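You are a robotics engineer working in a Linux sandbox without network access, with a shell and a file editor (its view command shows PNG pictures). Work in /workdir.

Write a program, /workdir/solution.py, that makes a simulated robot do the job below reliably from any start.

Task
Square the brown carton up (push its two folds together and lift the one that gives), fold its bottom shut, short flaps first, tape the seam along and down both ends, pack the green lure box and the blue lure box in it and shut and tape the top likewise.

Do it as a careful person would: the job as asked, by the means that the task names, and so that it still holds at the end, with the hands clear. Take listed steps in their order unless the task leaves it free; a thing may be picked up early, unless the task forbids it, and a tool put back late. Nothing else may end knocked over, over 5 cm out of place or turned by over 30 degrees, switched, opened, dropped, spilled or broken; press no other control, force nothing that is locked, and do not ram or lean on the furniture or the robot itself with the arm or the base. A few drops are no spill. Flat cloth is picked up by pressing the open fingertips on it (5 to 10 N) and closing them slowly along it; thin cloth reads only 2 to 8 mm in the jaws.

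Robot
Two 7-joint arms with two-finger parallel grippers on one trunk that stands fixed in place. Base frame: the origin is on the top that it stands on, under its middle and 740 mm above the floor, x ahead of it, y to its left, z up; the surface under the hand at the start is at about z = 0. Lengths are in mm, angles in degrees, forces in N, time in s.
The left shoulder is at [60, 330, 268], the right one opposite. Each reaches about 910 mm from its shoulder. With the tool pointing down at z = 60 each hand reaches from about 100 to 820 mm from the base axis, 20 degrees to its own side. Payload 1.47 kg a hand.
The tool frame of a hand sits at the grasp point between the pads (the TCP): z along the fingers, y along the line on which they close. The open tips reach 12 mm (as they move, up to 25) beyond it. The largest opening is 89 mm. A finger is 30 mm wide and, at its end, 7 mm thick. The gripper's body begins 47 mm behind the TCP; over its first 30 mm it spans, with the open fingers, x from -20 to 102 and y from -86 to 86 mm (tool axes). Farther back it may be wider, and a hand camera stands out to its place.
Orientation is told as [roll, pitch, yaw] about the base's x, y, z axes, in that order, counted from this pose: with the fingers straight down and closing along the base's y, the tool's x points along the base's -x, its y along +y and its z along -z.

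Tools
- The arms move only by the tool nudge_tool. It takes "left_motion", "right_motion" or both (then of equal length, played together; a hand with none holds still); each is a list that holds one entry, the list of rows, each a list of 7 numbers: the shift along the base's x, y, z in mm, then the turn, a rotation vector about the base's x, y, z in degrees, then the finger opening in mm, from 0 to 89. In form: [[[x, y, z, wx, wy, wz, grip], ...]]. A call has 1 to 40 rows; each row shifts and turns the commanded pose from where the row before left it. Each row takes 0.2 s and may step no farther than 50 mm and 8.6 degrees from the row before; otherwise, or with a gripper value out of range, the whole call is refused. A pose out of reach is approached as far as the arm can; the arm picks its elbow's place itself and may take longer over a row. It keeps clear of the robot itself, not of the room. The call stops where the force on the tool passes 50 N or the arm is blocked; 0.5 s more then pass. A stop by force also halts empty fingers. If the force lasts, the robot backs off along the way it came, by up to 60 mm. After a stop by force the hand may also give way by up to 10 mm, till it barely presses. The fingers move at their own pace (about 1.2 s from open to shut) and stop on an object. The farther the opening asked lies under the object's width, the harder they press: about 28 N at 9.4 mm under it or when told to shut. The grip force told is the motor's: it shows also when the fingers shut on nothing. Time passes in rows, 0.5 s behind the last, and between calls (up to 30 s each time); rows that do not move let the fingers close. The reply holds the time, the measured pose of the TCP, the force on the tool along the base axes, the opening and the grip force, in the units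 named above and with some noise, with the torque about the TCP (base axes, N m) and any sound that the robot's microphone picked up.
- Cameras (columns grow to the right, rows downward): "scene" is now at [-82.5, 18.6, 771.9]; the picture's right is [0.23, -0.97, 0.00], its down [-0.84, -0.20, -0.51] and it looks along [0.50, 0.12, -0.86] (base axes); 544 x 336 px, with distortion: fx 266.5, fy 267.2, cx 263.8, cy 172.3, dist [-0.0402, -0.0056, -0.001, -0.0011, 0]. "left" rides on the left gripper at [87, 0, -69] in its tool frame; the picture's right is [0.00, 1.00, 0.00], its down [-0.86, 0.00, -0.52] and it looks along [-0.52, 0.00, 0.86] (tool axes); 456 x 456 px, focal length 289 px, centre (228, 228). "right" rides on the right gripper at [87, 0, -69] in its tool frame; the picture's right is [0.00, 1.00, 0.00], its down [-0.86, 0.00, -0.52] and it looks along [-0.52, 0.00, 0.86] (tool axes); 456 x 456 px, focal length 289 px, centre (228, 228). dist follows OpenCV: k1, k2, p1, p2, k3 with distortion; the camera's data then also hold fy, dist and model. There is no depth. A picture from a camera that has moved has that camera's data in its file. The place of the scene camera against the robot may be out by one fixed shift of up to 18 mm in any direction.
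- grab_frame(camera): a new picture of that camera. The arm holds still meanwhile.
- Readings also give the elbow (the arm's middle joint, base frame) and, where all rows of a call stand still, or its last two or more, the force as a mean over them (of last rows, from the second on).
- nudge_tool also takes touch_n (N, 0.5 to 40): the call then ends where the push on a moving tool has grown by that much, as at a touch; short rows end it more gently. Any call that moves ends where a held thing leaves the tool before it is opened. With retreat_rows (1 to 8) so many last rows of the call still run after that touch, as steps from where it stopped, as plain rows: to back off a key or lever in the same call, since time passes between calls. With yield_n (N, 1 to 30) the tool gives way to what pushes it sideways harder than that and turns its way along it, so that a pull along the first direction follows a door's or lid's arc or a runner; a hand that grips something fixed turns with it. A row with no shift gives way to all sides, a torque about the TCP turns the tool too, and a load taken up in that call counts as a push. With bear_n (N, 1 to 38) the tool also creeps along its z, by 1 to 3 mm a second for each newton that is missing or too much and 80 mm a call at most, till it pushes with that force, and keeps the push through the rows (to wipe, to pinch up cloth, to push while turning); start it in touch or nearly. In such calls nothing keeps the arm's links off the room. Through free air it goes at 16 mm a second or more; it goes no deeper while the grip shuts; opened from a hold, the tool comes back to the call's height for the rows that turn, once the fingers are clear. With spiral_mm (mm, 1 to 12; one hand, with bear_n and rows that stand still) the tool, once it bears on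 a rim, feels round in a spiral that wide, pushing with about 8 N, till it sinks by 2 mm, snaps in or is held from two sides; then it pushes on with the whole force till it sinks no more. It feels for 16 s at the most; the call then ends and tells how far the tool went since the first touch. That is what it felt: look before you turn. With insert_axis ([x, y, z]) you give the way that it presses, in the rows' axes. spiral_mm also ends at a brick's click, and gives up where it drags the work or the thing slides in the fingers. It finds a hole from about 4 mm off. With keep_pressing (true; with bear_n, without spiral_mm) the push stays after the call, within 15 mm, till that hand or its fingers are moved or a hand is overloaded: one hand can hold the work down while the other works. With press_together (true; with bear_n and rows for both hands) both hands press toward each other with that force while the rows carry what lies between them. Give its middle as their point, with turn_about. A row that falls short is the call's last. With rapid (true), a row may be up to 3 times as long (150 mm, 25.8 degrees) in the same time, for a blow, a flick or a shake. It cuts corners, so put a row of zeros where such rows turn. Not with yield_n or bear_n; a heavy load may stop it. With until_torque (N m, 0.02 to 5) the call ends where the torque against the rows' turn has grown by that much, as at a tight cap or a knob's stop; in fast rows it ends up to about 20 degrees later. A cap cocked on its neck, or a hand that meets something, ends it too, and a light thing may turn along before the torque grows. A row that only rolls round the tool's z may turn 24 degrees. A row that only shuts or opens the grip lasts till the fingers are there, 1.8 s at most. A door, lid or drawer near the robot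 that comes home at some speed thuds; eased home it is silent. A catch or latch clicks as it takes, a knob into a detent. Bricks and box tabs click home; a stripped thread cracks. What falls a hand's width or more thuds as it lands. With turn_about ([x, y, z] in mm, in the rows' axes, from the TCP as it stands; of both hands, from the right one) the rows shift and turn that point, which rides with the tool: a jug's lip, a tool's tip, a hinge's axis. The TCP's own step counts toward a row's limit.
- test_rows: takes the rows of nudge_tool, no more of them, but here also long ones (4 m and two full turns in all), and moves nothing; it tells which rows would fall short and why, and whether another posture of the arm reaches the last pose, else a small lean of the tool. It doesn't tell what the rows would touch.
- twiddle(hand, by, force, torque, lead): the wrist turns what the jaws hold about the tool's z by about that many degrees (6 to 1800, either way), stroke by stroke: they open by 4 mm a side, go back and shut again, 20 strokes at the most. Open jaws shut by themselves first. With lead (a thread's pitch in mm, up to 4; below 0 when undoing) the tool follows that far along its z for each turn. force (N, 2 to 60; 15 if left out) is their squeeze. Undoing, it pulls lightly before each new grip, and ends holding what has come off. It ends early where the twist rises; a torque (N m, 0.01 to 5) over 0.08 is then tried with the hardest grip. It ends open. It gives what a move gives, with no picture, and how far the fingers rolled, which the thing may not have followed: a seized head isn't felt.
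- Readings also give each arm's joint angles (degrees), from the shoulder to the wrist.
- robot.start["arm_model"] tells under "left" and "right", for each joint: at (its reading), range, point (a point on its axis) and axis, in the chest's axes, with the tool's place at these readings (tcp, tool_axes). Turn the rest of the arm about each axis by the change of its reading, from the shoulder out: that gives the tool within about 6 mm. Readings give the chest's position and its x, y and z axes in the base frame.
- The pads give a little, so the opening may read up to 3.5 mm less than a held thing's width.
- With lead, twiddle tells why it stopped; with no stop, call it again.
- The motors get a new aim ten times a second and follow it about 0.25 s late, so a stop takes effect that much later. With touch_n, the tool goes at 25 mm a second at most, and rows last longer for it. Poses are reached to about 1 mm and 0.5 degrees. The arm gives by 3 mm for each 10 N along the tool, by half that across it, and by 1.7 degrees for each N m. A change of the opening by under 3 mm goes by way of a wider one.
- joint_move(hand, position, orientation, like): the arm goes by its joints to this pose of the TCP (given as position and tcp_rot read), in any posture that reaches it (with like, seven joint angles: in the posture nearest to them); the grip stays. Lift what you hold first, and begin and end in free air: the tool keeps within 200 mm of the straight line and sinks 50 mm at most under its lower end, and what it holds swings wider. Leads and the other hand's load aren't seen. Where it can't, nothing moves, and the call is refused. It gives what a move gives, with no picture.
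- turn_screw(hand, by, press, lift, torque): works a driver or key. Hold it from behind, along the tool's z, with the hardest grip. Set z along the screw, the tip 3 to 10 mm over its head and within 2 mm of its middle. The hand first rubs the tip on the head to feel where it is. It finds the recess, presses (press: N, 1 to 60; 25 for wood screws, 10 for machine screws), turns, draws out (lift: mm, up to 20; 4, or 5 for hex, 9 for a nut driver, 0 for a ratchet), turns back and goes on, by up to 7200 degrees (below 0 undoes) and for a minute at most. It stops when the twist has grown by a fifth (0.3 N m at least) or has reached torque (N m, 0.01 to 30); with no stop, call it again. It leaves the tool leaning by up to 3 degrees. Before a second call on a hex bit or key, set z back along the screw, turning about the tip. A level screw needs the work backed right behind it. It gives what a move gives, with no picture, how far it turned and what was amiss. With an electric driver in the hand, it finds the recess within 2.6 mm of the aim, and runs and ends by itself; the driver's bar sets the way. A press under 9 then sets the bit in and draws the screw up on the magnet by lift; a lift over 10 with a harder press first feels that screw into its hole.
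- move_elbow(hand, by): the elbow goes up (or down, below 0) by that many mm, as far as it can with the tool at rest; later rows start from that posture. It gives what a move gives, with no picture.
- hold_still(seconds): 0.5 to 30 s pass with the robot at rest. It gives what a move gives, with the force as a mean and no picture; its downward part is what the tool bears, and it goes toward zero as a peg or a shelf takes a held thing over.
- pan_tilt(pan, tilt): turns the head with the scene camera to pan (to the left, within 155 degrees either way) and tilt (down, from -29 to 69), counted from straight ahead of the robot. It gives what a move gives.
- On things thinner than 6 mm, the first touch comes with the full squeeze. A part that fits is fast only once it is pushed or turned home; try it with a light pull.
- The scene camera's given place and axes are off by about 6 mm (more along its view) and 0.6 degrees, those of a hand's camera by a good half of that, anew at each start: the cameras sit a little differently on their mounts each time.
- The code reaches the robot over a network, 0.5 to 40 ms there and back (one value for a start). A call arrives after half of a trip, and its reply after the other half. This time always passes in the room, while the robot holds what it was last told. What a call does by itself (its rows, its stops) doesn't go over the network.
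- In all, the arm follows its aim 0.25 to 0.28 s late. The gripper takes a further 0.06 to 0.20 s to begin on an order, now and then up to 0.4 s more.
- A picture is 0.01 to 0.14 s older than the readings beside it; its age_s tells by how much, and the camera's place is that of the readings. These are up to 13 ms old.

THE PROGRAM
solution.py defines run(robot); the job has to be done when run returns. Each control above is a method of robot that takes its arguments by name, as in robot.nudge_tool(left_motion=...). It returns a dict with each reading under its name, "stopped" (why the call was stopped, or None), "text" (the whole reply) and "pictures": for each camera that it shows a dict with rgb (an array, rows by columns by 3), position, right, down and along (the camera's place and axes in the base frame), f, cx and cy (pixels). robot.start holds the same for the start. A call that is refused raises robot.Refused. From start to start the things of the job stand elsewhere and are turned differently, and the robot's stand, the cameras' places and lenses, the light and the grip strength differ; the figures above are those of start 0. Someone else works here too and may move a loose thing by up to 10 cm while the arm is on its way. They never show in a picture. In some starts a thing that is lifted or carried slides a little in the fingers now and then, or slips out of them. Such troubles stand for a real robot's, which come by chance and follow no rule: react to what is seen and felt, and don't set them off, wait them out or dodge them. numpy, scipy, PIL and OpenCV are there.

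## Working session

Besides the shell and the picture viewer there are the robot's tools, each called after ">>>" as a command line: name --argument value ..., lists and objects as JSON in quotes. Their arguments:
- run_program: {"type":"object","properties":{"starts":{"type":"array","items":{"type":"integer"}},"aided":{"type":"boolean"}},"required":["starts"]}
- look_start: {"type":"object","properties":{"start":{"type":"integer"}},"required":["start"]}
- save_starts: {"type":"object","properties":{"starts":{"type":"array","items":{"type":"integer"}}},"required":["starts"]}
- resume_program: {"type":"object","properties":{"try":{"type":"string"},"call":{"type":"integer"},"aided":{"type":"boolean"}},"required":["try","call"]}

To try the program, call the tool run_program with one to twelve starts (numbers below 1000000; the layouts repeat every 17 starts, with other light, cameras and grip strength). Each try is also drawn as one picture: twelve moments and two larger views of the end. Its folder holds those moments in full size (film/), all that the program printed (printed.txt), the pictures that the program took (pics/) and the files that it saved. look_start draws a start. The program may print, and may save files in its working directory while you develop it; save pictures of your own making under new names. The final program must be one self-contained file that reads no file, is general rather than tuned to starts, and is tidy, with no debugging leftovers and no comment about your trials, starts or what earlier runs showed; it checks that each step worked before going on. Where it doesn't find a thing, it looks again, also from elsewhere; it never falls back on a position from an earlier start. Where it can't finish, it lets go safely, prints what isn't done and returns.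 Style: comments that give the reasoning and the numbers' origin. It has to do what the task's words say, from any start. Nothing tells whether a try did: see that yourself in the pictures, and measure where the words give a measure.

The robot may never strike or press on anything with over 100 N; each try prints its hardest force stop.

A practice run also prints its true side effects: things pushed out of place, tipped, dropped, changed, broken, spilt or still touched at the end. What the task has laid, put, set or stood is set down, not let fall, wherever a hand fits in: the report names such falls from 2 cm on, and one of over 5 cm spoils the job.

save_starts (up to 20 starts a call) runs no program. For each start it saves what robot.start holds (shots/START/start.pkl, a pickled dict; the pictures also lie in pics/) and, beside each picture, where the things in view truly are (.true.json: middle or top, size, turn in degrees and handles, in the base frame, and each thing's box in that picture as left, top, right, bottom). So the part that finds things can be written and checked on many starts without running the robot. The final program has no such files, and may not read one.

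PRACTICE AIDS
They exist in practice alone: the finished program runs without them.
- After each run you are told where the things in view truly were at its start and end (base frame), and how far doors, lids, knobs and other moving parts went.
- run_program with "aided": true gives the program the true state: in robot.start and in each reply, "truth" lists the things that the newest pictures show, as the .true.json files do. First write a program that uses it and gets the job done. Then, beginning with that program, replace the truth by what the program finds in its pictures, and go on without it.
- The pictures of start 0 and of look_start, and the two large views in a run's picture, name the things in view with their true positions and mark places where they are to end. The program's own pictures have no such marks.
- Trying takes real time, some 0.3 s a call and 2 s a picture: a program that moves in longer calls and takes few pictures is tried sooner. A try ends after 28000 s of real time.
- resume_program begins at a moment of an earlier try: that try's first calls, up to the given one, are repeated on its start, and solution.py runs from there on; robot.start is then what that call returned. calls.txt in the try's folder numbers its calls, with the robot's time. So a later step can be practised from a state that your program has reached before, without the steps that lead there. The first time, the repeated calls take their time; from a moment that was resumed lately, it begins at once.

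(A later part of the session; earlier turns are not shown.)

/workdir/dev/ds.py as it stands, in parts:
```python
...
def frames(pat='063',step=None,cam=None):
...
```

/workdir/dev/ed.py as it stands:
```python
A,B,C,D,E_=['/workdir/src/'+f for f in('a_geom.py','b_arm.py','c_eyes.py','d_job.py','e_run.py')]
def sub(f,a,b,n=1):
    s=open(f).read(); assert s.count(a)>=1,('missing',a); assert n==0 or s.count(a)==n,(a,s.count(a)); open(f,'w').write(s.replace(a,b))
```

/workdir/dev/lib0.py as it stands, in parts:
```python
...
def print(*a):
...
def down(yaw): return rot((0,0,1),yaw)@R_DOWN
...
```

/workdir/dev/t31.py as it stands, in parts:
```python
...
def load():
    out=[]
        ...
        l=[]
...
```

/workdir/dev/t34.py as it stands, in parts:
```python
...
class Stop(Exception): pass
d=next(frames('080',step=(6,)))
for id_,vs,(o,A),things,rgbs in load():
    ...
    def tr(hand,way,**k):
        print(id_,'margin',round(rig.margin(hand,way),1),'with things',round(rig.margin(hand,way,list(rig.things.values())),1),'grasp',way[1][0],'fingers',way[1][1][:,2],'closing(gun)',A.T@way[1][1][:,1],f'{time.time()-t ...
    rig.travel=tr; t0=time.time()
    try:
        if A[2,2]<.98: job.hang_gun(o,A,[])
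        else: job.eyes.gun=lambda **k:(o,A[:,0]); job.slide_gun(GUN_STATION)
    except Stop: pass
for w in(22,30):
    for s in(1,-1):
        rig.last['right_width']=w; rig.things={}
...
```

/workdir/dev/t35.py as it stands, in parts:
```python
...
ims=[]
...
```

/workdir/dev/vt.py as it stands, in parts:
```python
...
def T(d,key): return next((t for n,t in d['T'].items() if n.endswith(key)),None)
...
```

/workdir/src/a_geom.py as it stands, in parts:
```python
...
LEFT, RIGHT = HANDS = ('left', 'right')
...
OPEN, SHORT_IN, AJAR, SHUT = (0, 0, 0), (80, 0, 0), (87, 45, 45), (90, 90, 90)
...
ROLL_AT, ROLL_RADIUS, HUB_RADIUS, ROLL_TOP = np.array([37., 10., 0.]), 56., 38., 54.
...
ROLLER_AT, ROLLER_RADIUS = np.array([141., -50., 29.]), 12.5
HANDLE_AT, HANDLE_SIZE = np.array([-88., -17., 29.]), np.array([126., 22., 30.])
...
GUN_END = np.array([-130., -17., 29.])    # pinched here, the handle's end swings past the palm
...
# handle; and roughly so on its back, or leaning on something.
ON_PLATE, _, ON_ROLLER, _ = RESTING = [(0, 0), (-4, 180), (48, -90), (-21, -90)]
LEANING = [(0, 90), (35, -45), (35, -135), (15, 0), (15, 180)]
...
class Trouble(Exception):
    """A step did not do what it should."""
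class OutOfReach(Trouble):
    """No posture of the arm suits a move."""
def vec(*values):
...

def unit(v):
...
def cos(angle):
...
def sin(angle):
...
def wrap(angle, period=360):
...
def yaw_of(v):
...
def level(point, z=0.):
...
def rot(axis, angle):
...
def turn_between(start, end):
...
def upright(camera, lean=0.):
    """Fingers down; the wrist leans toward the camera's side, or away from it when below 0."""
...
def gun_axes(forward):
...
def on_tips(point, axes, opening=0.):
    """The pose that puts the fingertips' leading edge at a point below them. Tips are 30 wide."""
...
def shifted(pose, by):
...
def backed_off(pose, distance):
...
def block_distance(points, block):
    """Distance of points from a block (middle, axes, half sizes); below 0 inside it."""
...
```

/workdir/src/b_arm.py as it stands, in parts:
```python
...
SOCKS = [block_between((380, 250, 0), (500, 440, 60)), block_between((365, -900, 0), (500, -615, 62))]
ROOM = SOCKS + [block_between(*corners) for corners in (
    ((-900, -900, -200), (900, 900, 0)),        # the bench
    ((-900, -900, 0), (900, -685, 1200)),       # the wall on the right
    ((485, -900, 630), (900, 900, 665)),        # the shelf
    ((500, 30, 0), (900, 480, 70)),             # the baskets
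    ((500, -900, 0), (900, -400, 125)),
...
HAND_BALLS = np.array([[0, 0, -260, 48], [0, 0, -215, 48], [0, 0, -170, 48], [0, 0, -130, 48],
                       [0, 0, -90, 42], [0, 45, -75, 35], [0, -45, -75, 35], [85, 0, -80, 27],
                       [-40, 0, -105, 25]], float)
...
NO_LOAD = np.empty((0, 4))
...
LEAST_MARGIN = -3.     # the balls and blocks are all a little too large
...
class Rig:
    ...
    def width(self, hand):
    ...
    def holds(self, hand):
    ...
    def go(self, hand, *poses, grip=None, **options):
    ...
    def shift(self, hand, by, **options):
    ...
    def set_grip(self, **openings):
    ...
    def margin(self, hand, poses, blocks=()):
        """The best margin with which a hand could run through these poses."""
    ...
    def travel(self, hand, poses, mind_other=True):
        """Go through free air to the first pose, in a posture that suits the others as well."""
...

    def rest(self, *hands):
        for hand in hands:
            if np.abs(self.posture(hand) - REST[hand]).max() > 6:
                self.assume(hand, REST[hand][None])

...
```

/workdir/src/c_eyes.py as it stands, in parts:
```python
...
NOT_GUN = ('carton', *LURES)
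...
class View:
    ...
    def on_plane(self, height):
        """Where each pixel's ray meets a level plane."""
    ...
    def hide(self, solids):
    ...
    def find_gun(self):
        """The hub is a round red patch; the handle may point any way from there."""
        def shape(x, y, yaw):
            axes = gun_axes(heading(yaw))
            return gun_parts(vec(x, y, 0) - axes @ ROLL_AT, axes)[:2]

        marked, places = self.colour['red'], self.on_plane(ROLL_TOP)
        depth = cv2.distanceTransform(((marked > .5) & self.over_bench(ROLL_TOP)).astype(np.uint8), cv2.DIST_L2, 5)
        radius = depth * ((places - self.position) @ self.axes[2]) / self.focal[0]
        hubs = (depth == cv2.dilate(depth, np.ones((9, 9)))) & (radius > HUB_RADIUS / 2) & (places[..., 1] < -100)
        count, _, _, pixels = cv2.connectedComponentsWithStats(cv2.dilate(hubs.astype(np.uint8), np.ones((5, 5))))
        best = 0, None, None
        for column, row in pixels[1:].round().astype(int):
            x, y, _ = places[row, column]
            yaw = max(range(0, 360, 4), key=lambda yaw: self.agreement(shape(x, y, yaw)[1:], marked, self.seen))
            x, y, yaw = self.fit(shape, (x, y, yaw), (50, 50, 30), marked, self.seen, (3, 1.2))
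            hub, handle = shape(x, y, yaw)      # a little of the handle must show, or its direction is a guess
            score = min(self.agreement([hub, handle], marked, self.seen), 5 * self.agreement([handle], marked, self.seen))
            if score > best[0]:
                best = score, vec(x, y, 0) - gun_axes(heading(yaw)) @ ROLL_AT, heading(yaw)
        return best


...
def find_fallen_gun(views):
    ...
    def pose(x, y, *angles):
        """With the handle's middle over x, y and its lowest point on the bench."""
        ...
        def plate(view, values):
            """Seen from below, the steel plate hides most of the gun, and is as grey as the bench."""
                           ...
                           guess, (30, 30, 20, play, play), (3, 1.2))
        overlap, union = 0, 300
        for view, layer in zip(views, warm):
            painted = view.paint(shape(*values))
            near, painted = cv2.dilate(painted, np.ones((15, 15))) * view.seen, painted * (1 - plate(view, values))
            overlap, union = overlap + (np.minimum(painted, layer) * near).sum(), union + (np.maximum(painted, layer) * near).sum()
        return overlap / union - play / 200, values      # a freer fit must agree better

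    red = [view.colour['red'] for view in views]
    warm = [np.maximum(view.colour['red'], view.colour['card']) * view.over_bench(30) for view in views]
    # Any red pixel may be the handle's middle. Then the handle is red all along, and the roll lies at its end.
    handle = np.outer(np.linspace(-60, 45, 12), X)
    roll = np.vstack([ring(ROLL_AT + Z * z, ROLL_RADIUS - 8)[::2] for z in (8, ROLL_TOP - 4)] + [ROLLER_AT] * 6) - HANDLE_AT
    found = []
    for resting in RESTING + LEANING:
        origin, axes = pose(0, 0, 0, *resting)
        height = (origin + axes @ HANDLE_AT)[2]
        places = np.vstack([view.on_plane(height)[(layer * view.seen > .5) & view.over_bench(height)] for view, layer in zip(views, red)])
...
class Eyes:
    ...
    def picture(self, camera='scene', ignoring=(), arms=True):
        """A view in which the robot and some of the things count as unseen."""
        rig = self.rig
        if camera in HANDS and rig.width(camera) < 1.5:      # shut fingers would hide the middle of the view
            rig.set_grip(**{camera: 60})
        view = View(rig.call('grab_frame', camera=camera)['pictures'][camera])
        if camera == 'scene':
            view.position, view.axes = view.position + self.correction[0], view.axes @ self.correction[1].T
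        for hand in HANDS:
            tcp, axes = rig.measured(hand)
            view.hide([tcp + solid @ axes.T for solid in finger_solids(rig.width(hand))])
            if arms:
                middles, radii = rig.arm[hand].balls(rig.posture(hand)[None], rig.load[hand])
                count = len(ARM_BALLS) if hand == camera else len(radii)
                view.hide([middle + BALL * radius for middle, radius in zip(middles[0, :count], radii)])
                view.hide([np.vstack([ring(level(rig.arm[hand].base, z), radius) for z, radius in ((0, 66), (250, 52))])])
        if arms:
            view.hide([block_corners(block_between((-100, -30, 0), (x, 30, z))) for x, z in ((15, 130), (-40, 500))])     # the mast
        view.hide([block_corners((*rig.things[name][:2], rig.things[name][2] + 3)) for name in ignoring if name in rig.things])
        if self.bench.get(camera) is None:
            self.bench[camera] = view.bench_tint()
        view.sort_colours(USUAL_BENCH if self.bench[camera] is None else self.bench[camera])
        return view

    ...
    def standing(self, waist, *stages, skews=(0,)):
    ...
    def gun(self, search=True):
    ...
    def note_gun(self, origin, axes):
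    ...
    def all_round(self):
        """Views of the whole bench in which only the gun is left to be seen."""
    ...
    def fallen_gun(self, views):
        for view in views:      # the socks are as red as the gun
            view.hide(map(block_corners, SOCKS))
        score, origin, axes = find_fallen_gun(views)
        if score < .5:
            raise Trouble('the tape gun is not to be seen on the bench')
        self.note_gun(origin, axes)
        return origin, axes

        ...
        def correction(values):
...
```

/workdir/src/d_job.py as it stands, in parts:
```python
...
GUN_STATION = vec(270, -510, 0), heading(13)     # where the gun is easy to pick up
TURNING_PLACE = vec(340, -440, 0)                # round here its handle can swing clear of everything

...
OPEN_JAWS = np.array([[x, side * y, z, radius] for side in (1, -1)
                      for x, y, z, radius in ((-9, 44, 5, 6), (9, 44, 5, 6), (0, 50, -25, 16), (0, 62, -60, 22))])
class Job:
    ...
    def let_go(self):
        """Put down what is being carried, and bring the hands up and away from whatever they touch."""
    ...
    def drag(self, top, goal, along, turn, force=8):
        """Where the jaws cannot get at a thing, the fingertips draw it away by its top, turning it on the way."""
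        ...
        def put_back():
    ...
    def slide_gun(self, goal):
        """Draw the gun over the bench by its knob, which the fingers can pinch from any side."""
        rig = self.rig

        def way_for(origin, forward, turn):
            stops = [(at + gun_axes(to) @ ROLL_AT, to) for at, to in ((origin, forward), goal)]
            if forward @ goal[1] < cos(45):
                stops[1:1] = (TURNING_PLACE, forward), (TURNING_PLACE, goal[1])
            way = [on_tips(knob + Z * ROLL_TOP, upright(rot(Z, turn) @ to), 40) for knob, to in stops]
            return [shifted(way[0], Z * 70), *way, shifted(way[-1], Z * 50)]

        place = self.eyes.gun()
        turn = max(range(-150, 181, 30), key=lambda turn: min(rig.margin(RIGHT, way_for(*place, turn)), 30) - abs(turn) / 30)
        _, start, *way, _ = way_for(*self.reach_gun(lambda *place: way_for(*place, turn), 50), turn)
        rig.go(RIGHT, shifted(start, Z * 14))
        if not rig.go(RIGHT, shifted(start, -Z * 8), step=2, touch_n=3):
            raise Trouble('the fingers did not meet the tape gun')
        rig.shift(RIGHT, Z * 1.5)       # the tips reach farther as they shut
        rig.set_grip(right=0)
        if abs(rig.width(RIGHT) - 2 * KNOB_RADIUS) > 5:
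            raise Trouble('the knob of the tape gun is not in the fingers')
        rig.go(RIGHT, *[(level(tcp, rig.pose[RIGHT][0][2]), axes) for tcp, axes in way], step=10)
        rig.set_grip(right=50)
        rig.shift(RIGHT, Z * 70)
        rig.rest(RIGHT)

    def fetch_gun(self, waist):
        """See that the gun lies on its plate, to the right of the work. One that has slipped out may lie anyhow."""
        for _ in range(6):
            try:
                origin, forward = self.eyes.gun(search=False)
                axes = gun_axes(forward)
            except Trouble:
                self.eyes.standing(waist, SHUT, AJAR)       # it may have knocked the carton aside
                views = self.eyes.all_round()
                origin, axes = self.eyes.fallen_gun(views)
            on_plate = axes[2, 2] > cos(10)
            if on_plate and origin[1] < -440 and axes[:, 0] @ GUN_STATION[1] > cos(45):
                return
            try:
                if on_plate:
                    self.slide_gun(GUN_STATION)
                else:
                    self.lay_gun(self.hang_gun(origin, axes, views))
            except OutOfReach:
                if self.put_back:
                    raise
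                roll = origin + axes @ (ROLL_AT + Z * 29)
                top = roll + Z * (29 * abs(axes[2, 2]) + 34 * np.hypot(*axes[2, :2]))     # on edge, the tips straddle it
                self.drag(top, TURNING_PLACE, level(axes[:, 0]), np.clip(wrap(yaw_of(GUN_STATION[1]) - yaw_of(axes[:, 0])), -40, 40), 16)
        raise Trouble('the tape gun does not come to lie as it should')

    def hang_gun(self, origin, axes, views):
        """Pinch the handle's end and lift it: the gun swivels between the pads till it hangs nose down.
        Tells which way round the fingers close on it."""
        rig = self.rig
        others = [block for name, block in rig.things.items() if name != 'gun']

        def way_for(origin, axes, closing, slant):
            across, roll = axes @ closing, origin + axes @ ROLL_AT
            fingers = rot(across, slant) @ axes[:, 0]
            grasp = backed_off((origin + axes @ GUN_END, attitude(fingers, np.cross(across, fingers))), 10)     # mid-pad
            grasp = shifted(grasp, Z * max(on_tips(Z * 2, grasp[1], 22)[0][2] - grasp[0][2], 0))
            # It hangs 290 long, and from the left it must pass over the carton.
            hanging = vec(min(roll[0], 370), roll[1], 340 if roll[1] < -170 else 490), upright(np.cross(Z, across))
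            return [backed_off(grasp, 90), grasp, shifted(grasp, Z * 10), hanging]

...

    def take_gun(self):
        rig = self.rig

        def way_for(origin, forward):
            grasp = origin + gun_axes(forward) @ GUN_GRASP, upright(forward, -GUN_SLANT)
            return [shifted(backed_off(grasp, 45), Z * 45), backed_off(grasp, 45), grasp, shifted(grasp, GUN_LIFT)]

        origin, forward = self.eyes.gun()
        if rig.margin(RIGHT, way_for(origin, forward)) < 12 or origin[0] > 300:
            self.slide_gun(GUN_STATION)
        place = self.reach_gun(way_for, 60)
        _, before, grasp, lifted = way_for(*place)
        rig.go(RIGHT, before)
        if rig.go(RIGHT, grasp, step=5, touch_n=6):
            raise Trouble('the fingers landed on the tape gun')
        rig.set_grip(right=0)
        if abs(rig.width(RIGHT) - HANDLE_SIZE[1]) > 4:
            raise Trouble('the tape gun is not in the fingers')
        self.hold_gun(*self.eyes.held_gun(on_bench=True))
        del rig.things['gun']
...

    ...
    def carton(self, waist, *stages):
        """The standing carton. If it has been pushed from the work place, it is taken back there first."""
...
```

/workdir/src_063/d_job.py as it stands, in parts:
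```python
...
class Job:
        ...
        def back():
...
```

View /workdir/v/a.png

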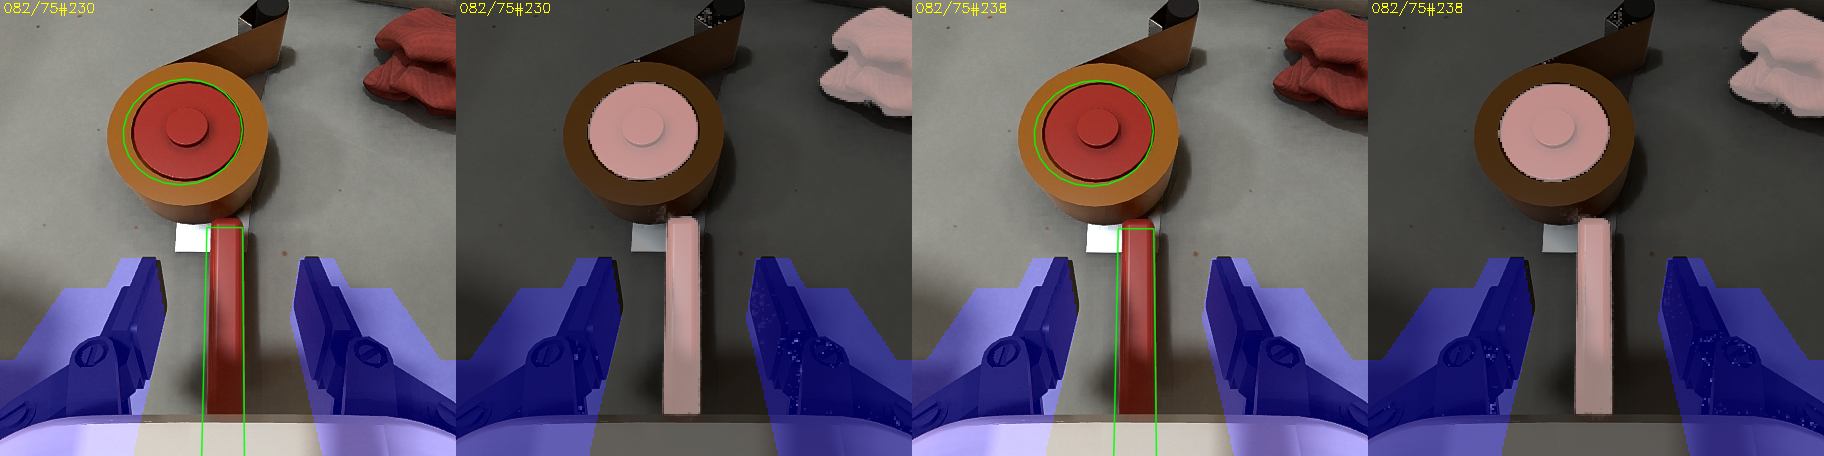

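```bash
cd /workdir/dev; f() { awk "/$2/{f=1} /$3/{if(f)exit} f" ../runs/082_start$1/log.txt | sed 's/blue@[^ ]* //; s/green@[^ ]* //; s/[lrbf][bt]f:[^ ]* //g; s/[lrbf]w:[^ ]* //g; s/nudge //; s/brown@[^ ]* //' | grep -v "joint L\|pic left\|pic scene\|find_\|R \[ 34[45] -47\|R \[ 21[12] -25\|R \[ 19[12] -48" | awk '/pic right/{if($NF==p)next; p=$NF} 1' | cut -c1-130; }; f 76 "DROP 0" "FETCHED 0"; echo;  f 76 "DROP 1" "FETCHED 1"; echo; f 78 "DROP 3" "LOST" | head -36
```

```text
DROP 0 ([312.0, -237.0, 83.0], -110.0, 90)
#200 413s pic right redt@[312,-237,83]y-110t90
#212 430s joint R [ 191 -479  326] F[-0.6 -0.1  0.3] w88.6 q[-35 -82 -23 156  -2  81 -43]   
   > fallen_gun ([ 284.3 -231.4   86. ] ..)
#216 454s joint R [ 342 -160  274] F[ 0.6 -0.4 -0.3] w69.5 q[ 65 -38 -29 139 -15  71 -25]   
   > fallen_gun ([ 283.1 -231.3   88.1] ..)
#218 471s R [ 343 -159  231] F[-0.2  0.   0.4] w69.5   
#219 474s R [ 345 -152  188] F[-0.6  0.2  0.9] w69.5 {'touch_n': 6}  
#220 476s R [ 345 -152  188] F[0.7 0.4 0.6] w34.4 g23   
#221 480s R [ 275 -254  341] F[-0.3 -0.5 -3.8] w34.1 g23   
   > hang_gun 1.00
#222 484s joint R [ 333 -548  346] F[-0.6  1.3 -5. ] w34.1 g23 q[ 41 -24 -54 108 -28 107 155]   
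#223 492s R [ 215 -574  209] F[-4.6  0.3 11.4] w34.1 g23   
#224 494s R [ 215 -574  209] F[0.3 0.1 0.5] w59.5   
#225 496s R [ 202 -578  289] F[-0.3  0.   0. ] w59.5   
   > lay_gun None
#227 500s pic right redt@[301,-554,87]y13t90
   > fallen_gun ([ 310.  -586.4   90.2] ..)
#243 541s joint R [ 163 -560  270] F[-0.1 -0.1  0.3] w69.4 q[ -39  -90  -49  164  -21   66 -150]   
   > fallen_gun ([ 310.  -584.9   90.2] ..)
#245 558s R [ 191 -565  237] F[ 0.5 -0.8  0.3] w69.4   
#246 560s R [ 224 -571  205] F[-0.3 -1.4  0. ] w69.4 {'touch_n': 6}  
#247 562s R [ 224 -571  205] F[-0.6  0.1  0.6] w22.1 g22   
#248 565s R [ 328 -581  340] F[-0.2  0.6 -3.7] w22.1 g23   
   > hang_gun -1.00
#249 568s joint R [ 321 -516  360] F[ 0.1  0.9 -4.1] w22.1 g23 q[  0 -17 -20 111 -17 104 -33]   
#250 577s R [ 149 -554  103] F[-0.5 -1.  -0.1] w22.1 g23   
#251 578s R [ 146 -556   42] F[0.9 1.4 7.3] w22.1 g23   
#252 581s R [ 145 -556   42] F[-0.1  0.   0.6] w59.6   
#253 582s R [ 127 -560  128] F[ 0.  -0.3  0.5] w59.6   
   > lay_gun None
#255 585s pic right redt@[267,-511,29]y13t0

DROP 1 ([437.0, -318.0, 27.0], -88.0, 176)
#275 616s pic right redt@[437,-318,27]y-88t176
   > fallen_gun ([ 442.4 -315.2   55.2] ..)
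#291 654s joint R [ 448 -354  184] F[ 0.6 -0.3  0.2] w69.5 q[-57 -25  51 141  25  53 153]   
#292 655s R [ 448 -356   85] F[ 0.   0.2 -0.7] w88.5   
#293 657s R [ 448 -353   71] F[ 0.1 -0.1  0.1] w88.5 {'touch_n': 3} STOP row 6 (right hand): the force on the tool changed by as m
#294 659s R [ 357 -433   71] F[ 4.3  1.5 16.7] w89.4 {'bear_n': 16}  
#295 660s R [ 352 -429  182] F[ 0.7 -0.1  0. ] w88.8   
   > drag None
#297 663s pic right redt@[321,-409,27]y-48t176
#309 682s joint R [ 191 -479  326] F[-0.5 -0.1 -0.3] w88.8 q[-35 -82 -23 155  -2  81 -43]   
   > fallen_gun ([ 320.6 -410.4   55.2] ..)
#313 701s joint R [ 260 -318  117] F[1.3 0.4 0.1] w69.7 q[ 44 -63 -53 167 -38  72  78]   
   > fallen_gun ([ 318.2 -408.5   55.2] ..)
#315 718s R [ 255 -308   75] F[ 0.7 -0.9 -0.6] w69.7   
#316 720s R [ 250 -301   29] F[-0.1 -0.5 -0.3] w69.7 {'touch_n': 6}  
#317 722s R [ 249 -301   29] F[0.  0.9 0.8] w22.1 g23   
#318 728s R [ 334 -442  342] F[ 0.2  0.9 -4. ] w22.1 g23   
   > hang_gun 1.00
#319 731s joint R [ 320 -516  361] F[-0.2 -0.9 -3.9] w22.1 g23 q[ 17 -20 -33 110 -21 106 152]   
#320 739s R [ 150 -553  102] F[-0.1 -0.4  0.7] w22.1 g23   
#321 741s R [ 145 -557   46] F[-0.9  1.1 14.9] w22.1 g23   
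#322 743s R [ 146 -557   47] F[ 0.5  0.2 -0.5] w59.6   
#323 744s R [ 130 -559  130] F[ 1.1 -0.2  0.4] w59.6   
#324 748s joint R [ 285 -415  253] F[0.1 0.9 0.1] w59.6 q[ 14 -49 -29 146 -15  84  56]   
   > lay_gun None
#326 750s pic right redt@[278,-509,29]y13t0

DROP 3 ([395.0, -252.0, 49.0], -122.0, 90)
#310 605s pic right redt@[395,-252,49]y-122t90
   > fallen_gun ([ 371.1 -234.9   51.7] ..)
#326 643s joint R [ 364 -275  213] F[-0.1 -0.1 -0.1] w70.1 q[ 37 -31 -25 144 -10  67  51]   
#327 644s R [ 365 -275  118] F[-1.1 -2.1  7.3] w89.6   
#328 645s R [ 365 -275  118] F[-0.8  1.5  3.3] w89.6 {'touch_n': 3} STOP row 2 (right hand): the force on the tool changed by as m
#329 648s R [ 327 -439  114] F[-1.3  5.2 15.7] w89.6 {'bear_n': 16}  
#330 650s R [ 324 -440  228] F[-1.   0.3  0.3] w88.5   
   > drag None
#332 651s pic right redt@[345,-384,49]y-83t90
   > fallen_gun ([ 317.5 -385.1   51.8] ..)
#348 692s joint R [ 327 -244  120] F[-0.6  0.5 -0.2] w70.0 q[ 38 -28 -18 161 -19  49 117]   
   > fallen_gun ([ 318.8 -385.6   51.8] ..)
#350 709s R [ 327 -249   76] F[ 0.   0.3 -0.3] w70.0   
#351 711s R [ 329 -254   31] F[0.  0.2 0.1] w70.0 {'touch_n': 6}  
#352 713s R [ 328 -254   31] F[-0.1 -0.2 -0.4] w34.4 g28   
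#353 719s R [ 326 -423  340] F[-0.4  0.6 -4.4] w33.8 g28   
   > hang_gun -1.00
#354 722s joint R [ 333 -547  346] F[ 0.1  0.4 -4. ] w33.8 g28 q[ 26 -18 -44 109 -24 103 -29]   
#355 730s R [ 216 -575  205] F[-2.  -0.5  5.8] w33.8 g28   
#356 731s R [ 216 -575  205] F[-0.8 -0.3  0.1] w59.4   
#357 733s R [ 201 -576  291] F[0.4 0.2 0.3] w59.4   
   > lay_gun None
#359 734s pic right redt@[210,-576,49]y13t90
   > fallen_gun ([ 296.1 -584.    23.8] ..)
#375 770s joint R [ 428 -560  149] F[-0.4 -0.8  0.2] w69.8 q[-111  -38   82  137   33   45  141]   
TROUBLE the tape gun is not to be seen on the bench
#377 783s R [ 428 -555  294] F[0.  0.8 0.5] w69.8   
   > fallen_gun ([ 265.1 -538.7   87.5] ..)
#395 820s joint R [ 410 -551  271] F[ 0.2 -0.4 -0.5] w69.8 q[  10   28  -45   83    0  113 -123]   
   > fallen_gun ([ 214.1 -603.3   51.8] ..)
TROUBLE the tape gun is not where it was
#397 831s R [ 420 -551  291] F[0.1 0.6 0. ] w69.8   
#398 833s joint R [ 334 -476  250] F[ 0.3 -0.2  0. ] w69.8 q[ 19  11 -52 107   6 110 -57]   
   > fallen_gun ([ 290.7 -581.8   23.6] ..)
#416 868s joint R [ 424 -557  148] F[-0.2  0.1 -0.2] w69.8 q[-110  -38   81  137   33   45  141]   
```

```bash
cd /workdir/dev; python3 - <<'E'
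from ds import *
p=None
for d in frames('082',step=(6,)):
    if not d['run'].endswith('76'): continue
    t=d['T'].get('shirt basket')
    if t and (p is None or np.linalg.norm(np.array(t['centre'])-p)>3): print(d['id'],t['centre'],t['yaw']); p=np.array(t['centre'])
E
f() { awk "/$2/{f=1} /$3/{if(f)exit} f" ../runs/082_start$1/log.txt | sed 's/blue@[^ ]* //; s/green@[^ ]* //; s/[lrbf][bt]f:[^ ]* //g; s/[lrbf]w:[^ ]* //g; s/nudge //; s/brown@[^ ]* //' | grep -v "joint L\|pic left\|pic scene\|find_\|R \[ 34[45] -47\|R \[ 21[12] -25\|R \[ 19[12] -48" | awk '/pic right/{if($NF==p)next; p=$NF} 1' | cut -c1-130; }; f 76 "FETCHED 2" "FETCHED 3" | head -70
```

```text
082/76#142 [622.0, -576.0, 35.0] -90.0
082/76#424 [591.0, -572.0, 35.0] -84.0
082/76#514 [580.0, -573.0, 35.0] -83.0
FETCHED 2 ([271.0, -507.0, 29.0], 11.0, 0) 66.6
#383 843s pic right redt@[271,-507,29]y11t0
#386 851s joint R [ 194 -543  108] F[ 0.2  0.6 -0.3] w60.5 q[ -89  -23   -2  168   51   60 -140]   
#388 852s R [ 195 -544   64] F[ 0.5 -0.2  1. ] w60.5   
#389 855s R [ 226 -537   33] F[0.4 1.1 0.7] w60.5 {'touch_n': 6}  
#390 856s R [ 226 -536   33] F[-0.1  0.7  1. ] w22.0 g23   
#391 856s pic right redt@[272,-509,29]y12t0
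   > held_gun (45.48 [-51.  -17.   31.5])
#392 859s R [ 245 -526  202] F[-0.1 -0.2 -0.5] w0.0 g18  STOP row 11 (right hand): the held thing left the tool; the commanded 
TROUBLE take stopped in row 11 (right hand): the held thing left the tool; the commanded pose is now the measured one
#393 861s R [ 233 -527  290] F[-0.3 -0.3 -0.5] w0.0 g18   
#396 865s pic right redt@[152,-517,49]y34t90
   > fallen_gun ([ 167.  -546.7   51.8] ..)
#412 897s joint R [ 192 -491  204] F[ 0.  -0.1  0.5] w69.8 q[-29 -67 -14 167 -18  74  22]   
#413 899s joint R [  58 -585  120] F[-0.4  0.9  0. ] w69.8 q[-107  -43   27  171   15   45   49]   
   > fallen_gun ([ 164.8 -543.9   51.8] ..)
#415 909s R [  48 -583   76] F[-0.5 -0.2 -0.6] w69.8   
#416 912s R [  43 -587   32] F[ 0.2  0.8 -0.3] w69.8 {'touch_n': 6}  
#417 913s R [  43 -587   32] F[0.4 0.8 0.4] w34.1 g23   
#418 919s R [ 197 -522  340] F[-0.7  0.1 -4.4] w34.1 g23   
   > hang_gun 1.00
#419 921s joint R [ 333 -546  346] F[ 0.3  1.  -4.5] w34.1 g22 q[-123  -52   60  109   22  102   96]   
#420 928s R [ 216 -575  202] F[ 1.8 -0.3 -1.9] w34.1 g24   
#421 930s R [ 215 -575  202] F[-0.3  0.1 -0.4] w59.5   
#422 931s R [ 202 -578  294] F[0.1 0.2 0.1] w59.5   
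   > lay_gun None
#424 934s pic right redt@[301,-644,35]y10t13
#428 942s joint R [ 333 -638  184] F[ 0.8  0.3 -0.2] w49.7 q[ 13 -18 -50 138 -41  56 -80]   
#429 944s R [ 335 -638   85] F[-0.2  0.6 -0.6] w88.7   
#430 946s R [ 333 -639   71] F[ 1.1 -0.6  1.7] w88.7 {'touch_n': 3} STOP row 7 (right hand): the force on the tool changed by as m
#431 949s R [ 333 -451   68] F[-1.7 -7.5 24.3] w89.4 {'bear_n': 16}  
#432 950s R [ 330 -451  178] F[0.2 0.2 0.7] w88.5   
   > drag None
#434 951s pic right redt@[296,-425,29]y-28t0
#438 958s joint R [ 332 -435  147] F[0.5 0.9 0.2] w49.6 q[  5 -32 -27 157 -17  53  21]   
#440 960s R [ 331 -436   95] F[-0.1 -0.1 -0.5] w49.6   
#441 962s R [ 332 -436   77] F[0.8 0.2 0.8] w49.6 {'touch_n': 3} STOP row 10 (right hand): the force on the tool changed by as muc
#442 963s R [ 332 -436   78] F[0.7 0.4 0.6] w49.6   
#443 964s R [ 332 -436   79] F[1.6 0.4 0.9] w28.0 g23   
#444 966s R [ 304 -493   79] F[1.6 0.9 0.8] w28.0 g22   
#445 967s R [ 304 -493   79] F[-0.5 -0.6  0.1] w50.6   
#446 968s R [ 303 -490  149] F[0.5 0.4 1.5] w50.6   
   > slide_gun None
#448 970s pic right redt@[270,-510,29]y11t0
#452 977s joint R [ 192 -546  108] F[1.  0.4 0.4] w60.6 q[ -91  -22   -1  167   51   61 -140]   
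#454 978s R [ 194 -545   63] F[-0.2 -0.2  0.2] w60.6   
#455 981s R [ 225 -539   30] F[-0.1 -0.1 -0.4] w60.6 {'touch_n': 6}  
#456 982s R [ 224 -539   30] F[-0.3  0.9  0.2] w22.1 g23   
#457 982s pic right redt@[270,-511,29]y13t0
   > held_gun (45.44 [-51.  -17.   31.5])
#458 985s R [ 246 -528  200] F[-0.2  0.1 -4. ] w22.1 g23   
#460 989s joint R [ 291 -351  381] F[ 0.5 -0.2 -4. ] w22.1 g23 q[-29  -3   7 105  17 135 -35]   
#461 990s R [ 292 -366  405] F[-0.2  0.  -0.9] w88.8   
#462 992s hold_   
DROP 3 ([409.0, -244.0, 49.0], -117.0, 90)
#465 994s pic right redt@[409,-244,49]y-117t90
#477 1010s joint R [ 191 -479  326] F[ 0.4  0.2 -0.6] w88.4 q[-35 -82 -23 156  -2  82 -43]   
   > fallen_gun ([ 386.  -233.    51.8] ..)
#481 1026s joint R [ 382 -274  213] F[-0.7  0.3 -0.2] w69.6 q[ 39 -27 -28 141 -10  66  45]   
#482 1027s R [ 383 -276  115] F[ 0.3  0.4 -0.6] w88.2   
#483 1028s R [ 383 -274   99] F[-0.5  0.9 -0.2] w88.7 {'touch_n': 3} STOP row 7 (right hand): the force on the tool changed by as 
#484 1032s R [ 329 -443   94] F[ 1.7  4.7 15.9] w89.4 {'bear_n': 16}  
#485 1033s R [ 323 -443  207] F[-0.4 -0.8  0. ] w88.5   
   > drag None
#487 1034s pic right redt@[324,-396,49]y-78t90
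   > fallen_gun ([ 296.9 -404.5   51.8] ..)
#503 1067s joint R [ 294 -263  120] F[ 0.1 -0.4  0.2] w69.5 q[ 56 -46 -38 166 -38  60 126]   
   > fallen_gun ([ 299.4 -406.1   51.8] ..)
#505 1079s R [ 303 -271   76] F[-0.2  0.7  0.6] w69.5   
#506 1081s R [ 304 -274   31] F[-0.5  0.3  0.3] w69.5 {'touch_n': 6}  
```

```bash
cd /workdir/dev; cat > e37.py <<'E'
from ed import *
s=open(D).read()
a=s.index('    def fetch_gun'); b=s.index('    def take_gun')
s=s[:a]+'''    def fetch_gun(self, waist):
        """See that the gun lies on its plate, to the right of the work. One that has slipped out may lie anyhow."""
        for _ in range(6):
            try:
                origin, forward = self.eyes.gun(search=False)
                axes = gun_axes(forward)
            except Trouble:
                self.eyes.standing(waist, SHUT, AJAR)       # it may have knocked the carton aside
                views = self.eyes.all_round()
                origin, axes = self.eyes.fallen_gun(views)
            up, others = axes[2, 2], [block for name, block in self.rig.things.items() if name != 'gun']
            if up > cos(10) and origin[1] < -440 and axes[:, 0] @ GUN_STATION[1] > cos(45):
                return
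            with contextlib.suppress(OutOfReach):
                if up > cos(10):
                    self.slide_gun(GUN_STATION)
                    continue
                if abs(up) < sin(15):
                    self.tip_gun(origin, axes, others)
                    continue
                if up < -cos(15):
                    self.flip_gun(origin, axes, others, views)
                    continue
            # It leans on something, or lies where there is no room to work on it.
            self.let_go()
            top = origin + axes @ (ROLL_AT + Z * 29) + Z * (29 * abs(up) + 34 * np.hypot(*axes[2, :2]))    # the tips straddle the roll
            self.drag(top, TURNING_PLACE, level(axes[:, 0]), np.clip(wrap(yaw_of(GUN_STATION[1]) - yaw_of(axes[:, 0])), -40, 40), 16)
        raise Trouble('the tape gun does not come to lie as it should')

    def tip_gun(self, origin, axes, others):
        """Push the gun from its edge over onto its plate. So high up, it tips before it slides."""
        rig = self.rig
        push, start = -unit(level(axes[:, 2])), origin + axes @ (ROLL_AT + Z * 82) + Z * 34
        tools = [upright(rot(Z, turn) @ push, lean) for lean in (0, 25, -25) for turn in (180, 0, 90, -90)]
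        rig.set_grip(right=0)
        _, *way = rig.travel_best(RIGHT, [[on_tips(start + by, tool) for by in (Z * 120, 0, push * 95)]
                                          for tool in tools if tool[:, 2] @ push > -.1], others)
        if any(rig.go(RIGHT, pose, step=5, touch_n=10) for pose in way):
            raise OutOfReach('there is no room to tip the tape gun over')
        rig.shift(RIGHT, Z * 130)
        rig.rest(RIGHT)

    def flip_gun(self, origin, axes, others, views):
        """Pinch the handle's end and lift it: the gun swivels between the pads till it hangs nose down.
        From there it can be laid on either side."""
        rig = self.rig

        def way_for(origin, axes, sign, lean):
            forward, roll = unit(level(axes[:, 0])), origin + axes @ ROLL_AT
            tool = upright(forward * sign, lean)
            grasp = backed_off((origin + axes @ GUN_END, tool), 10)     # mid-pad
            grasp = shifted(grasp, Z * max(on_tips(Z * 2, tool, 22)[0][2] - grasp[0][2], 0))
            # It hangs 290 long, and from the left it must pass over the carton.
            hanging = vec(min(roll[0], 370), roll[1], 340 if roll[1] < -170 else 490), upright(forward * sign)
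            return [backed_off(grasp, 90), grasp, shifted(grasp, Z * 10), hanging]

        def room(grasp):
            balls = np.vstack([OPEN_JAWS, HAND_BALLS])
            roll = origin + axes @ (ROLL_AT + Z * 29), axes, vec(ROLL_RADIUS, ROLL_RADIUS, 29)
            return min((block_distance(grasp[0] + balls[:, :3] @ grasp[1].T, block) - balls[:, 3]).min() for block in [roll, *ROOM, *others])

        pinches = [(sign, lean) for lean in (0, 15, -15, 30, -30, 45, -45) for sign in (1, -1)
                   if room(way_for(origin, axes, sign, lean)[1]) > LEAST_MARGIN]
        ways = [way_for(origin, axes, *pinch) for pinch in pinches]
        rig.set_grip(right=70)
        chosen = rig.travel_best(RIGHT, ways, others)
        sign, lean = next(pinch for pinch, way in zip(pinches, ways) if way is chosen)
        seen = self.eyes.fallen_gun(views + [self.eyes.picture(RIGHT, NOT_GUN)])
        if np.linalg.norm(seen[0] - origin) > 30 or np.linalg.norm(turn_between(axes, seen[1])) > 30:
            raise Trouble('the tape gun is not where it was')
        before, grasp, *lift = way_for(*seen, sign, lean)
        rig.go(RIGHT, before)
        if rig.go(RIGHT, grasp, step=5, touch_n=6):
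            raise Trouble('the fingers landed on something by the tape gun')
        rig.set_grip(right=0)
        if abs(rig.width(RIGHT) - HANDLE_SIZE[1]) > 4:
            raise Trouble('the tape gun is not in the fingers')
        del rig.things['gun']
        rig.load[RIGHT] = np.array([[0, 0, 70, 25], [0, 0, 165, 70], [0, 0, 245, 45]])
        self.put_back = lambda: rig.holds(RIGHT) and self.lay_gun(-sign)
        rig.go(RIGHT, *lift, step=15, settle=4)
        self.put_back()

    def lay_gun(self, sign):
        """Lower the hanging gun onto its nose at the station, and lay its handle back. sign tells whether
        the camera is then toward its nose."""
        rig = self.rig
        place, forward = GUN_STATION
        axes = gun_axes(forward)

        def at(t, lean):
            """The nose is drawn along a little, for it would jam if it were pushed."""
            pinch = place + axes @ (ROLLER_AT + rot(Y, (1 - t) * 80) @ (GUN_END - ROLLER_AT)) + Z * 35 * (1 - t) ** 2
            return backed_off((pinch, upright(forward * sign, -lean * sign)), 10)

        # The pads' friction holds it off plumb by up to 30 degrees; swinging the hand puts that on the right side.
        way = [shifted(at(0, -22), Z * 20 - forward * 50), shifted(at(0, 40), Z * 20)]
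        way += [at(t, 40 - 30 * t ** 2) for t in np.linspace(0, 1, 13)]
        rig.travel(RIGHT, way)
        rig.go(RIGHT, *way[1:], step=12)
        self.put_back, rig.load[RIGHT] = None, NO_LOAD
        rig.set_grip(right=60)
        rig.go(RIGHT, backed_off(rig.pose[RIGHT], 90), step=25)
        self.eyes.note_gun(place, axes)
        rig.rest(RIGHT)

'''+s[b:]
open(D,'w').write(s)
sub(D,"""        chosen = rig.travel_best(RIGHT, ways, others)
        sign, lean = next(pinch for pinch, way in zip(pinches, ways) if way is chosen)
""","""        sign, lean = pinches[rig.travel_best(RIGHT, ways, others)]
""")
sub(D,"""        rig.set_grip(right=0)
        _, *way = rig.travel_best(RIGHT, [[on_tips(start + by, tool) for by in (Z * 120, 0, push * 95)]
                                          for tool in tools if tool[:, 2] @ push > -.1], others)
        if any(rig.go(RIGHT, pose, step=5, touch_n=10) for pose in way):
""","""        ways = [[on_tips(start + by, tool) for by in (Z * 120, 0, push * 95)] for tool in tools if tool[:, 2] @ push > -.1]
        rig.set_grip(right=0)
        if any(rig.go(RIGHT, pose, step=5, touch_n=10) for pose in ways[rig.travel_best(RIGHT, ways, others)][1:]):
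""")
sub(B,"""    def rest(self, *hands):""",'''    def travel_best(self, hand, ways, blocks):
        """Travel to the start of the way that leaves most room, the earlier the better. Tells which that is."""
        margins = [min(self.margin(hand, way, blocks), 20) for way in ways]
        if max(margins, default=-999) < LEAST_MARGIN:
            raise OutOfReach(f'the {hand} hand has no room')
        self.travel(hand, ways[np.argmax(margins)])
        return np.argmax(margins)

    def rest(self, *hands):''')
sub(D,"TURNING_PLACE = vec(340, -440, 0) ","TURNING_PLACE = vec(305, -435, 0) ")
sub(A,"ON_PLATE, _, ON_ROLLER, _ = RESTING","RESTING")
sub(C,"""        marked, places = self.colour['red'], self.on_plane(ROLL_TOP)
        depth = cv2.distanceTransform(((marked > .5)""","""        self.hide(map(block_corners, SOCKS))        # they are as red as the gun
        marked, places = self.colour['red'], self.on_plane(ROLL_TOP)
        depth = cv2.distanceTransform(((marked * self.seen > .5)""")
sub(C,"""        for view in views:      # the socks are as red as the gun
            view.hide(map(block_corners, SOCKS))
""","")
sub(C,"""    red = [view.colour['red'] for view in views]
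""","""    for view in views:
        view.hide(map(block_corners, SOCKS))
    red = [view.colour['red'] for view in views]
""")
sub(C,"""        if camera == 'scene':
            view.position, view.axes = view.position + self.correction[0], view.axes @ self.correction[1].T
""","""        if camera == 'scene':
            view.position, view.axes = view.position + self.correction[0], view.axes @ self.correction[1].T
        else:
            view.seen[-24:] = 0     # the gripper's housing
""")
E
PYTHONPATH=. python3 e37.py; python3 t35.py 082/75#230; sed -i "s/frames('080',step=(6,))/frames('08[02]',step=(6,))/" t30.py; python3 t30.py | wc -l; python3 - <<'E'
s=open('t34.py').read()
s=s.replace("""        if A[2,2]<.98: job.hang_gun(o,A,[])
""","""        others=list(things.values())
        if A[2,2]<-.96: print('flip',end=' '); job.flip_gun(o,A,others,[])
        elif abs(A[2,2])<.25: print('tip ',end=' '); job.tip_gun(o,A,others)
        elif A[2,2]<.98: print(id_,'leaning')
""").replace("    except Stop: pass\nfor w in(22,30)","    except Stop: pass\n    except OutOfReach: print(id_,'out of reach',o)\nfor w in(22,)").replace(",'closing(gun)',A.T@way[1][1][:,1]","")
open('t34.py','w').write(s)
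E
python3 t34.py
```

```text
(np.float32(0.8546057), array([ 270. , -510.9,    0. ]), array([1. , 0.2, 0. ])) [268.0, -509.0, 29.0] 0.8389125
51
flip 077/63#195 out of reach [339.6 448.1  54.7]
077/64#214 margin 7.5 with things 7.5 grasp [ 241.1 -303.8   78.1] fingers [-0.  0. -1.] 2.0s
tip  077/65#201 margin 33.1 with things 33.1 grasp [ 361.5 -233.9  111.3] fingers [-0.  0. -1.] 0.8s
tip  077/66#202 margin 44.8 with things 20.4 grasp [ 356.9 -291.3  111.3] fingers [ 0.  0. -1.] 0.8s
tip  077/67#236 margin 41.6 with things 41.6 grasp [ 379.3 -244.2  111.2] fingers [ 0.  0. -1.] 0.8s
tip  077/68#212 margin 38.7 with things 38.7 grasp [ 388.7 -293.6  111.1] fingers [-0. -0. -1.] 0.8s
077/69#194 leaning
077/70#247 margin -999.0 with things -999.0 grasp [ 200.2 -342.9   78.1] fingers [-0.  0. -1.] 1.8s
flip 077/71#222 out of reach [ 397.8 -284.    55.9]
tip  077/72#212 margin 20.5 with things 20.5 grasp [ 274.5 -414.8  111.5] fingers [-0. -0. -1.] 0.8s
flip 077/73#183 out of reach [ 415.2 -255.4   55.9]
077/74#244 margin 37.6 with things 37.6 grasp [ 381.2 -477.6   78.1] fingers [-0. -0. -1.] 0.9s
flip 075/54#248 out of reach [ 368.7 -331.2   55.9]
flip 075/60#229 out of reach [ 380.8 -271.9   55.9]
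tip  080/75#190 margin 28.3 with things 28.3 grasp [ 369.5 -303.8  111.2] fingers [-0. -0. -1.] 0.8s
tip  080/75#213 margin 29.6 with things 29.6 grasp [ 372.1 -304.4  111.2] fingers [-0. -0. -1.] 0.8s
flip 080/77#184 out of reach [ 385.5 -172.    55.9]
tip  080/79#189 margin 28.8 with things 28.8 grasp [ 431.2 -277.   111.1] fingers [-0.  0. -1.] 0.8s
tip  080/79#209 margin 73.3 with things 40.1 grasp [ 357.3 -219.2  111.2] fingers [-0.  0. -1.] 0.8s
080/80#172 margin 46.9 with things 12.6 grasp [ 376.8 -235.7   78.1] fingers [ 0.  0. -1.] 2.3s
080/81#252 margin 37.8 with things 37.8 grasp [ 325.  -168.3   78.1] fingers [ 0.  0. -1.] 2.4s
flip 080/82#245 out of reach [ 405.1 -142.    55.9]
flip 080/82#266 margin 31.9 with things 31.9 grasp [ 298.6 -268.5   28.5] fingers [-0.  0. -1.] 1.3s
flip 080/82#294 margin 42.4 with things 42.4 grasp [ 155.2 -553.5   28.5] fingers [ 0.  0. -1.] 1.3s
tip  082/76#202 margin 31.6 with things 21.9 grasp [ 353.4 -277.9  111.6] fingers [-0.  0. -1.] 0.8s
tip  082/76#229 margin 30.0 with things 30.0 grasp [ 305.6 -498.5  111.1] fingers [ 0. -0. -1.] 0.8s
flip 082/76#277 out of reach [ 436.4 -316.1   55.9]
flip 082/76#299 margin 26.2 with things 26.2 grasp [ 249.  -302.8   30.2] fingers [-0.2  0.2 -1. ] 1.2s
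082/76#347 margin 37.5 with things 8.0 grasp [ 322.3 -228.3   78.1] fingers [ 0.  0. -1.] 2.5s
tip  082/76#398 margin 12.9 with things 12.9 grasp [ 151.6 -453.5  115.2] fingers [-0.4 -0.2 -0.9] 0.8s
tip  082/76#467 margin 26.7 with things 26.7 grasp [ 438.8 -302.1  111.2] fingers [-0.  0. -1.] 0.8s
tip  082/76#489 margin 47.1 with things 47.1 grasp [ 383.7 -422.5  111.3] fingers [-0. -0. -1.] 0.8s
082/77#251 margin 40.9 with things -17.8 grasp [ 380.8 -190.6   78.1] fingers [ 0.  0. -1.] 2.5s
082/77#305 margin 38.2 with things 28.6 grasp [ 356.5 -234.4   78.1] fingers [ 0.  0. -1.] 2.5s
tip  082/78#312 margin 45.8 with things 40.8 grasp [ 419.2 -312.6  111.2] fingers [-0.  0. -1.] 0.8s
tip  082/78#334 margin 40.6 with things 40.6 grasp [ 402.2 -415.5  111.3] fingers [-0. -0. -1.] 0.8s
tip  082/78#361 margin 12.6 with things 12.6 grasp [ 235.4 -515.8  111.2] fingers [ 0. -0. -1.] 0.8s
tip  082/79#202 margin 33.6 with things 33.6 grasp [ 342.5 -243.6  111.3] fingers [ 0.  0. -1.] 0.8s
082/79#227 margin 38.1 with things -2.0 grasp [ 337.3 -174.3   78.1] fingers [ 0.  0. -1.] 2.5s
082/79#357 margin 44.2 with things 44.2 grasp [ 369.2 -256.8   78.1] fingers [ 0.  0. -1.] 2.3s
tip  082/80#270 margin 34.1 with things 34.1 grasp [ 378.2 -330.4  111.3] fingers [-0.  0. -1.] 0.8s
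tip  082/81#203 margin 44.0 with things 44.0 grasp [ 384.6 -266.7  112.1] fingers [-0.  0. -1.] 0.8s
tip  082/81#230 margin 28.9 with things 28.9 grasp [ 302.9 -499.5  111.2] fingers [ 0. -0. -1.] 0.8s
flip 082/81#344 out of reach [ 453.  -248.1   57. ]
flip 082/81#366 margin 29.7 with things 29.7 grasp [ 257.6 -298.7   30.2] fingers [-0.2  0.2 -1. ] 1.2s
082/81#415 margin 33.0 with things -22.6 grasp [ 284.5 -197.8   78.1] fingers [ 0.  0. -1.] 2.7s
082/81#546 margin 40.1 with things 40.1 grasp [ 365.7 -424.9   78.1] fingers [ 0. -0. -1.] 2.0s
082/81#609 margin 40.0 with things 40.0 grasp [ 369.7 -430.8   78.1] fingers [ 0. -0. -1.] 2.1s
082/82#202 margin 38.0 with things -1.3 grasp [ 352.7 -220.6   78.1] fingers [ 0.  0. -1.] 2.5s
flip 082/82#344 out of reach [ 457.7 -176.    55.9]
flip 082/82#366 margin 20.4 with things 20.4 grasp [ 275.6 -281.6   28.6] fingers [-0.  0. -1.] 1.1s
082/82#366 margin 27.5 with things 27.5 grasp [ 359.1 -506.9  358.5] fingers [ 0.6  0.1 -0.8] 1.4s
082/82#366 margin 27.5 with things 27.5 grasp [ 359.1 -506.9  358.5] fingers [ 0.6  0.1 -0.8] 1.7s
```

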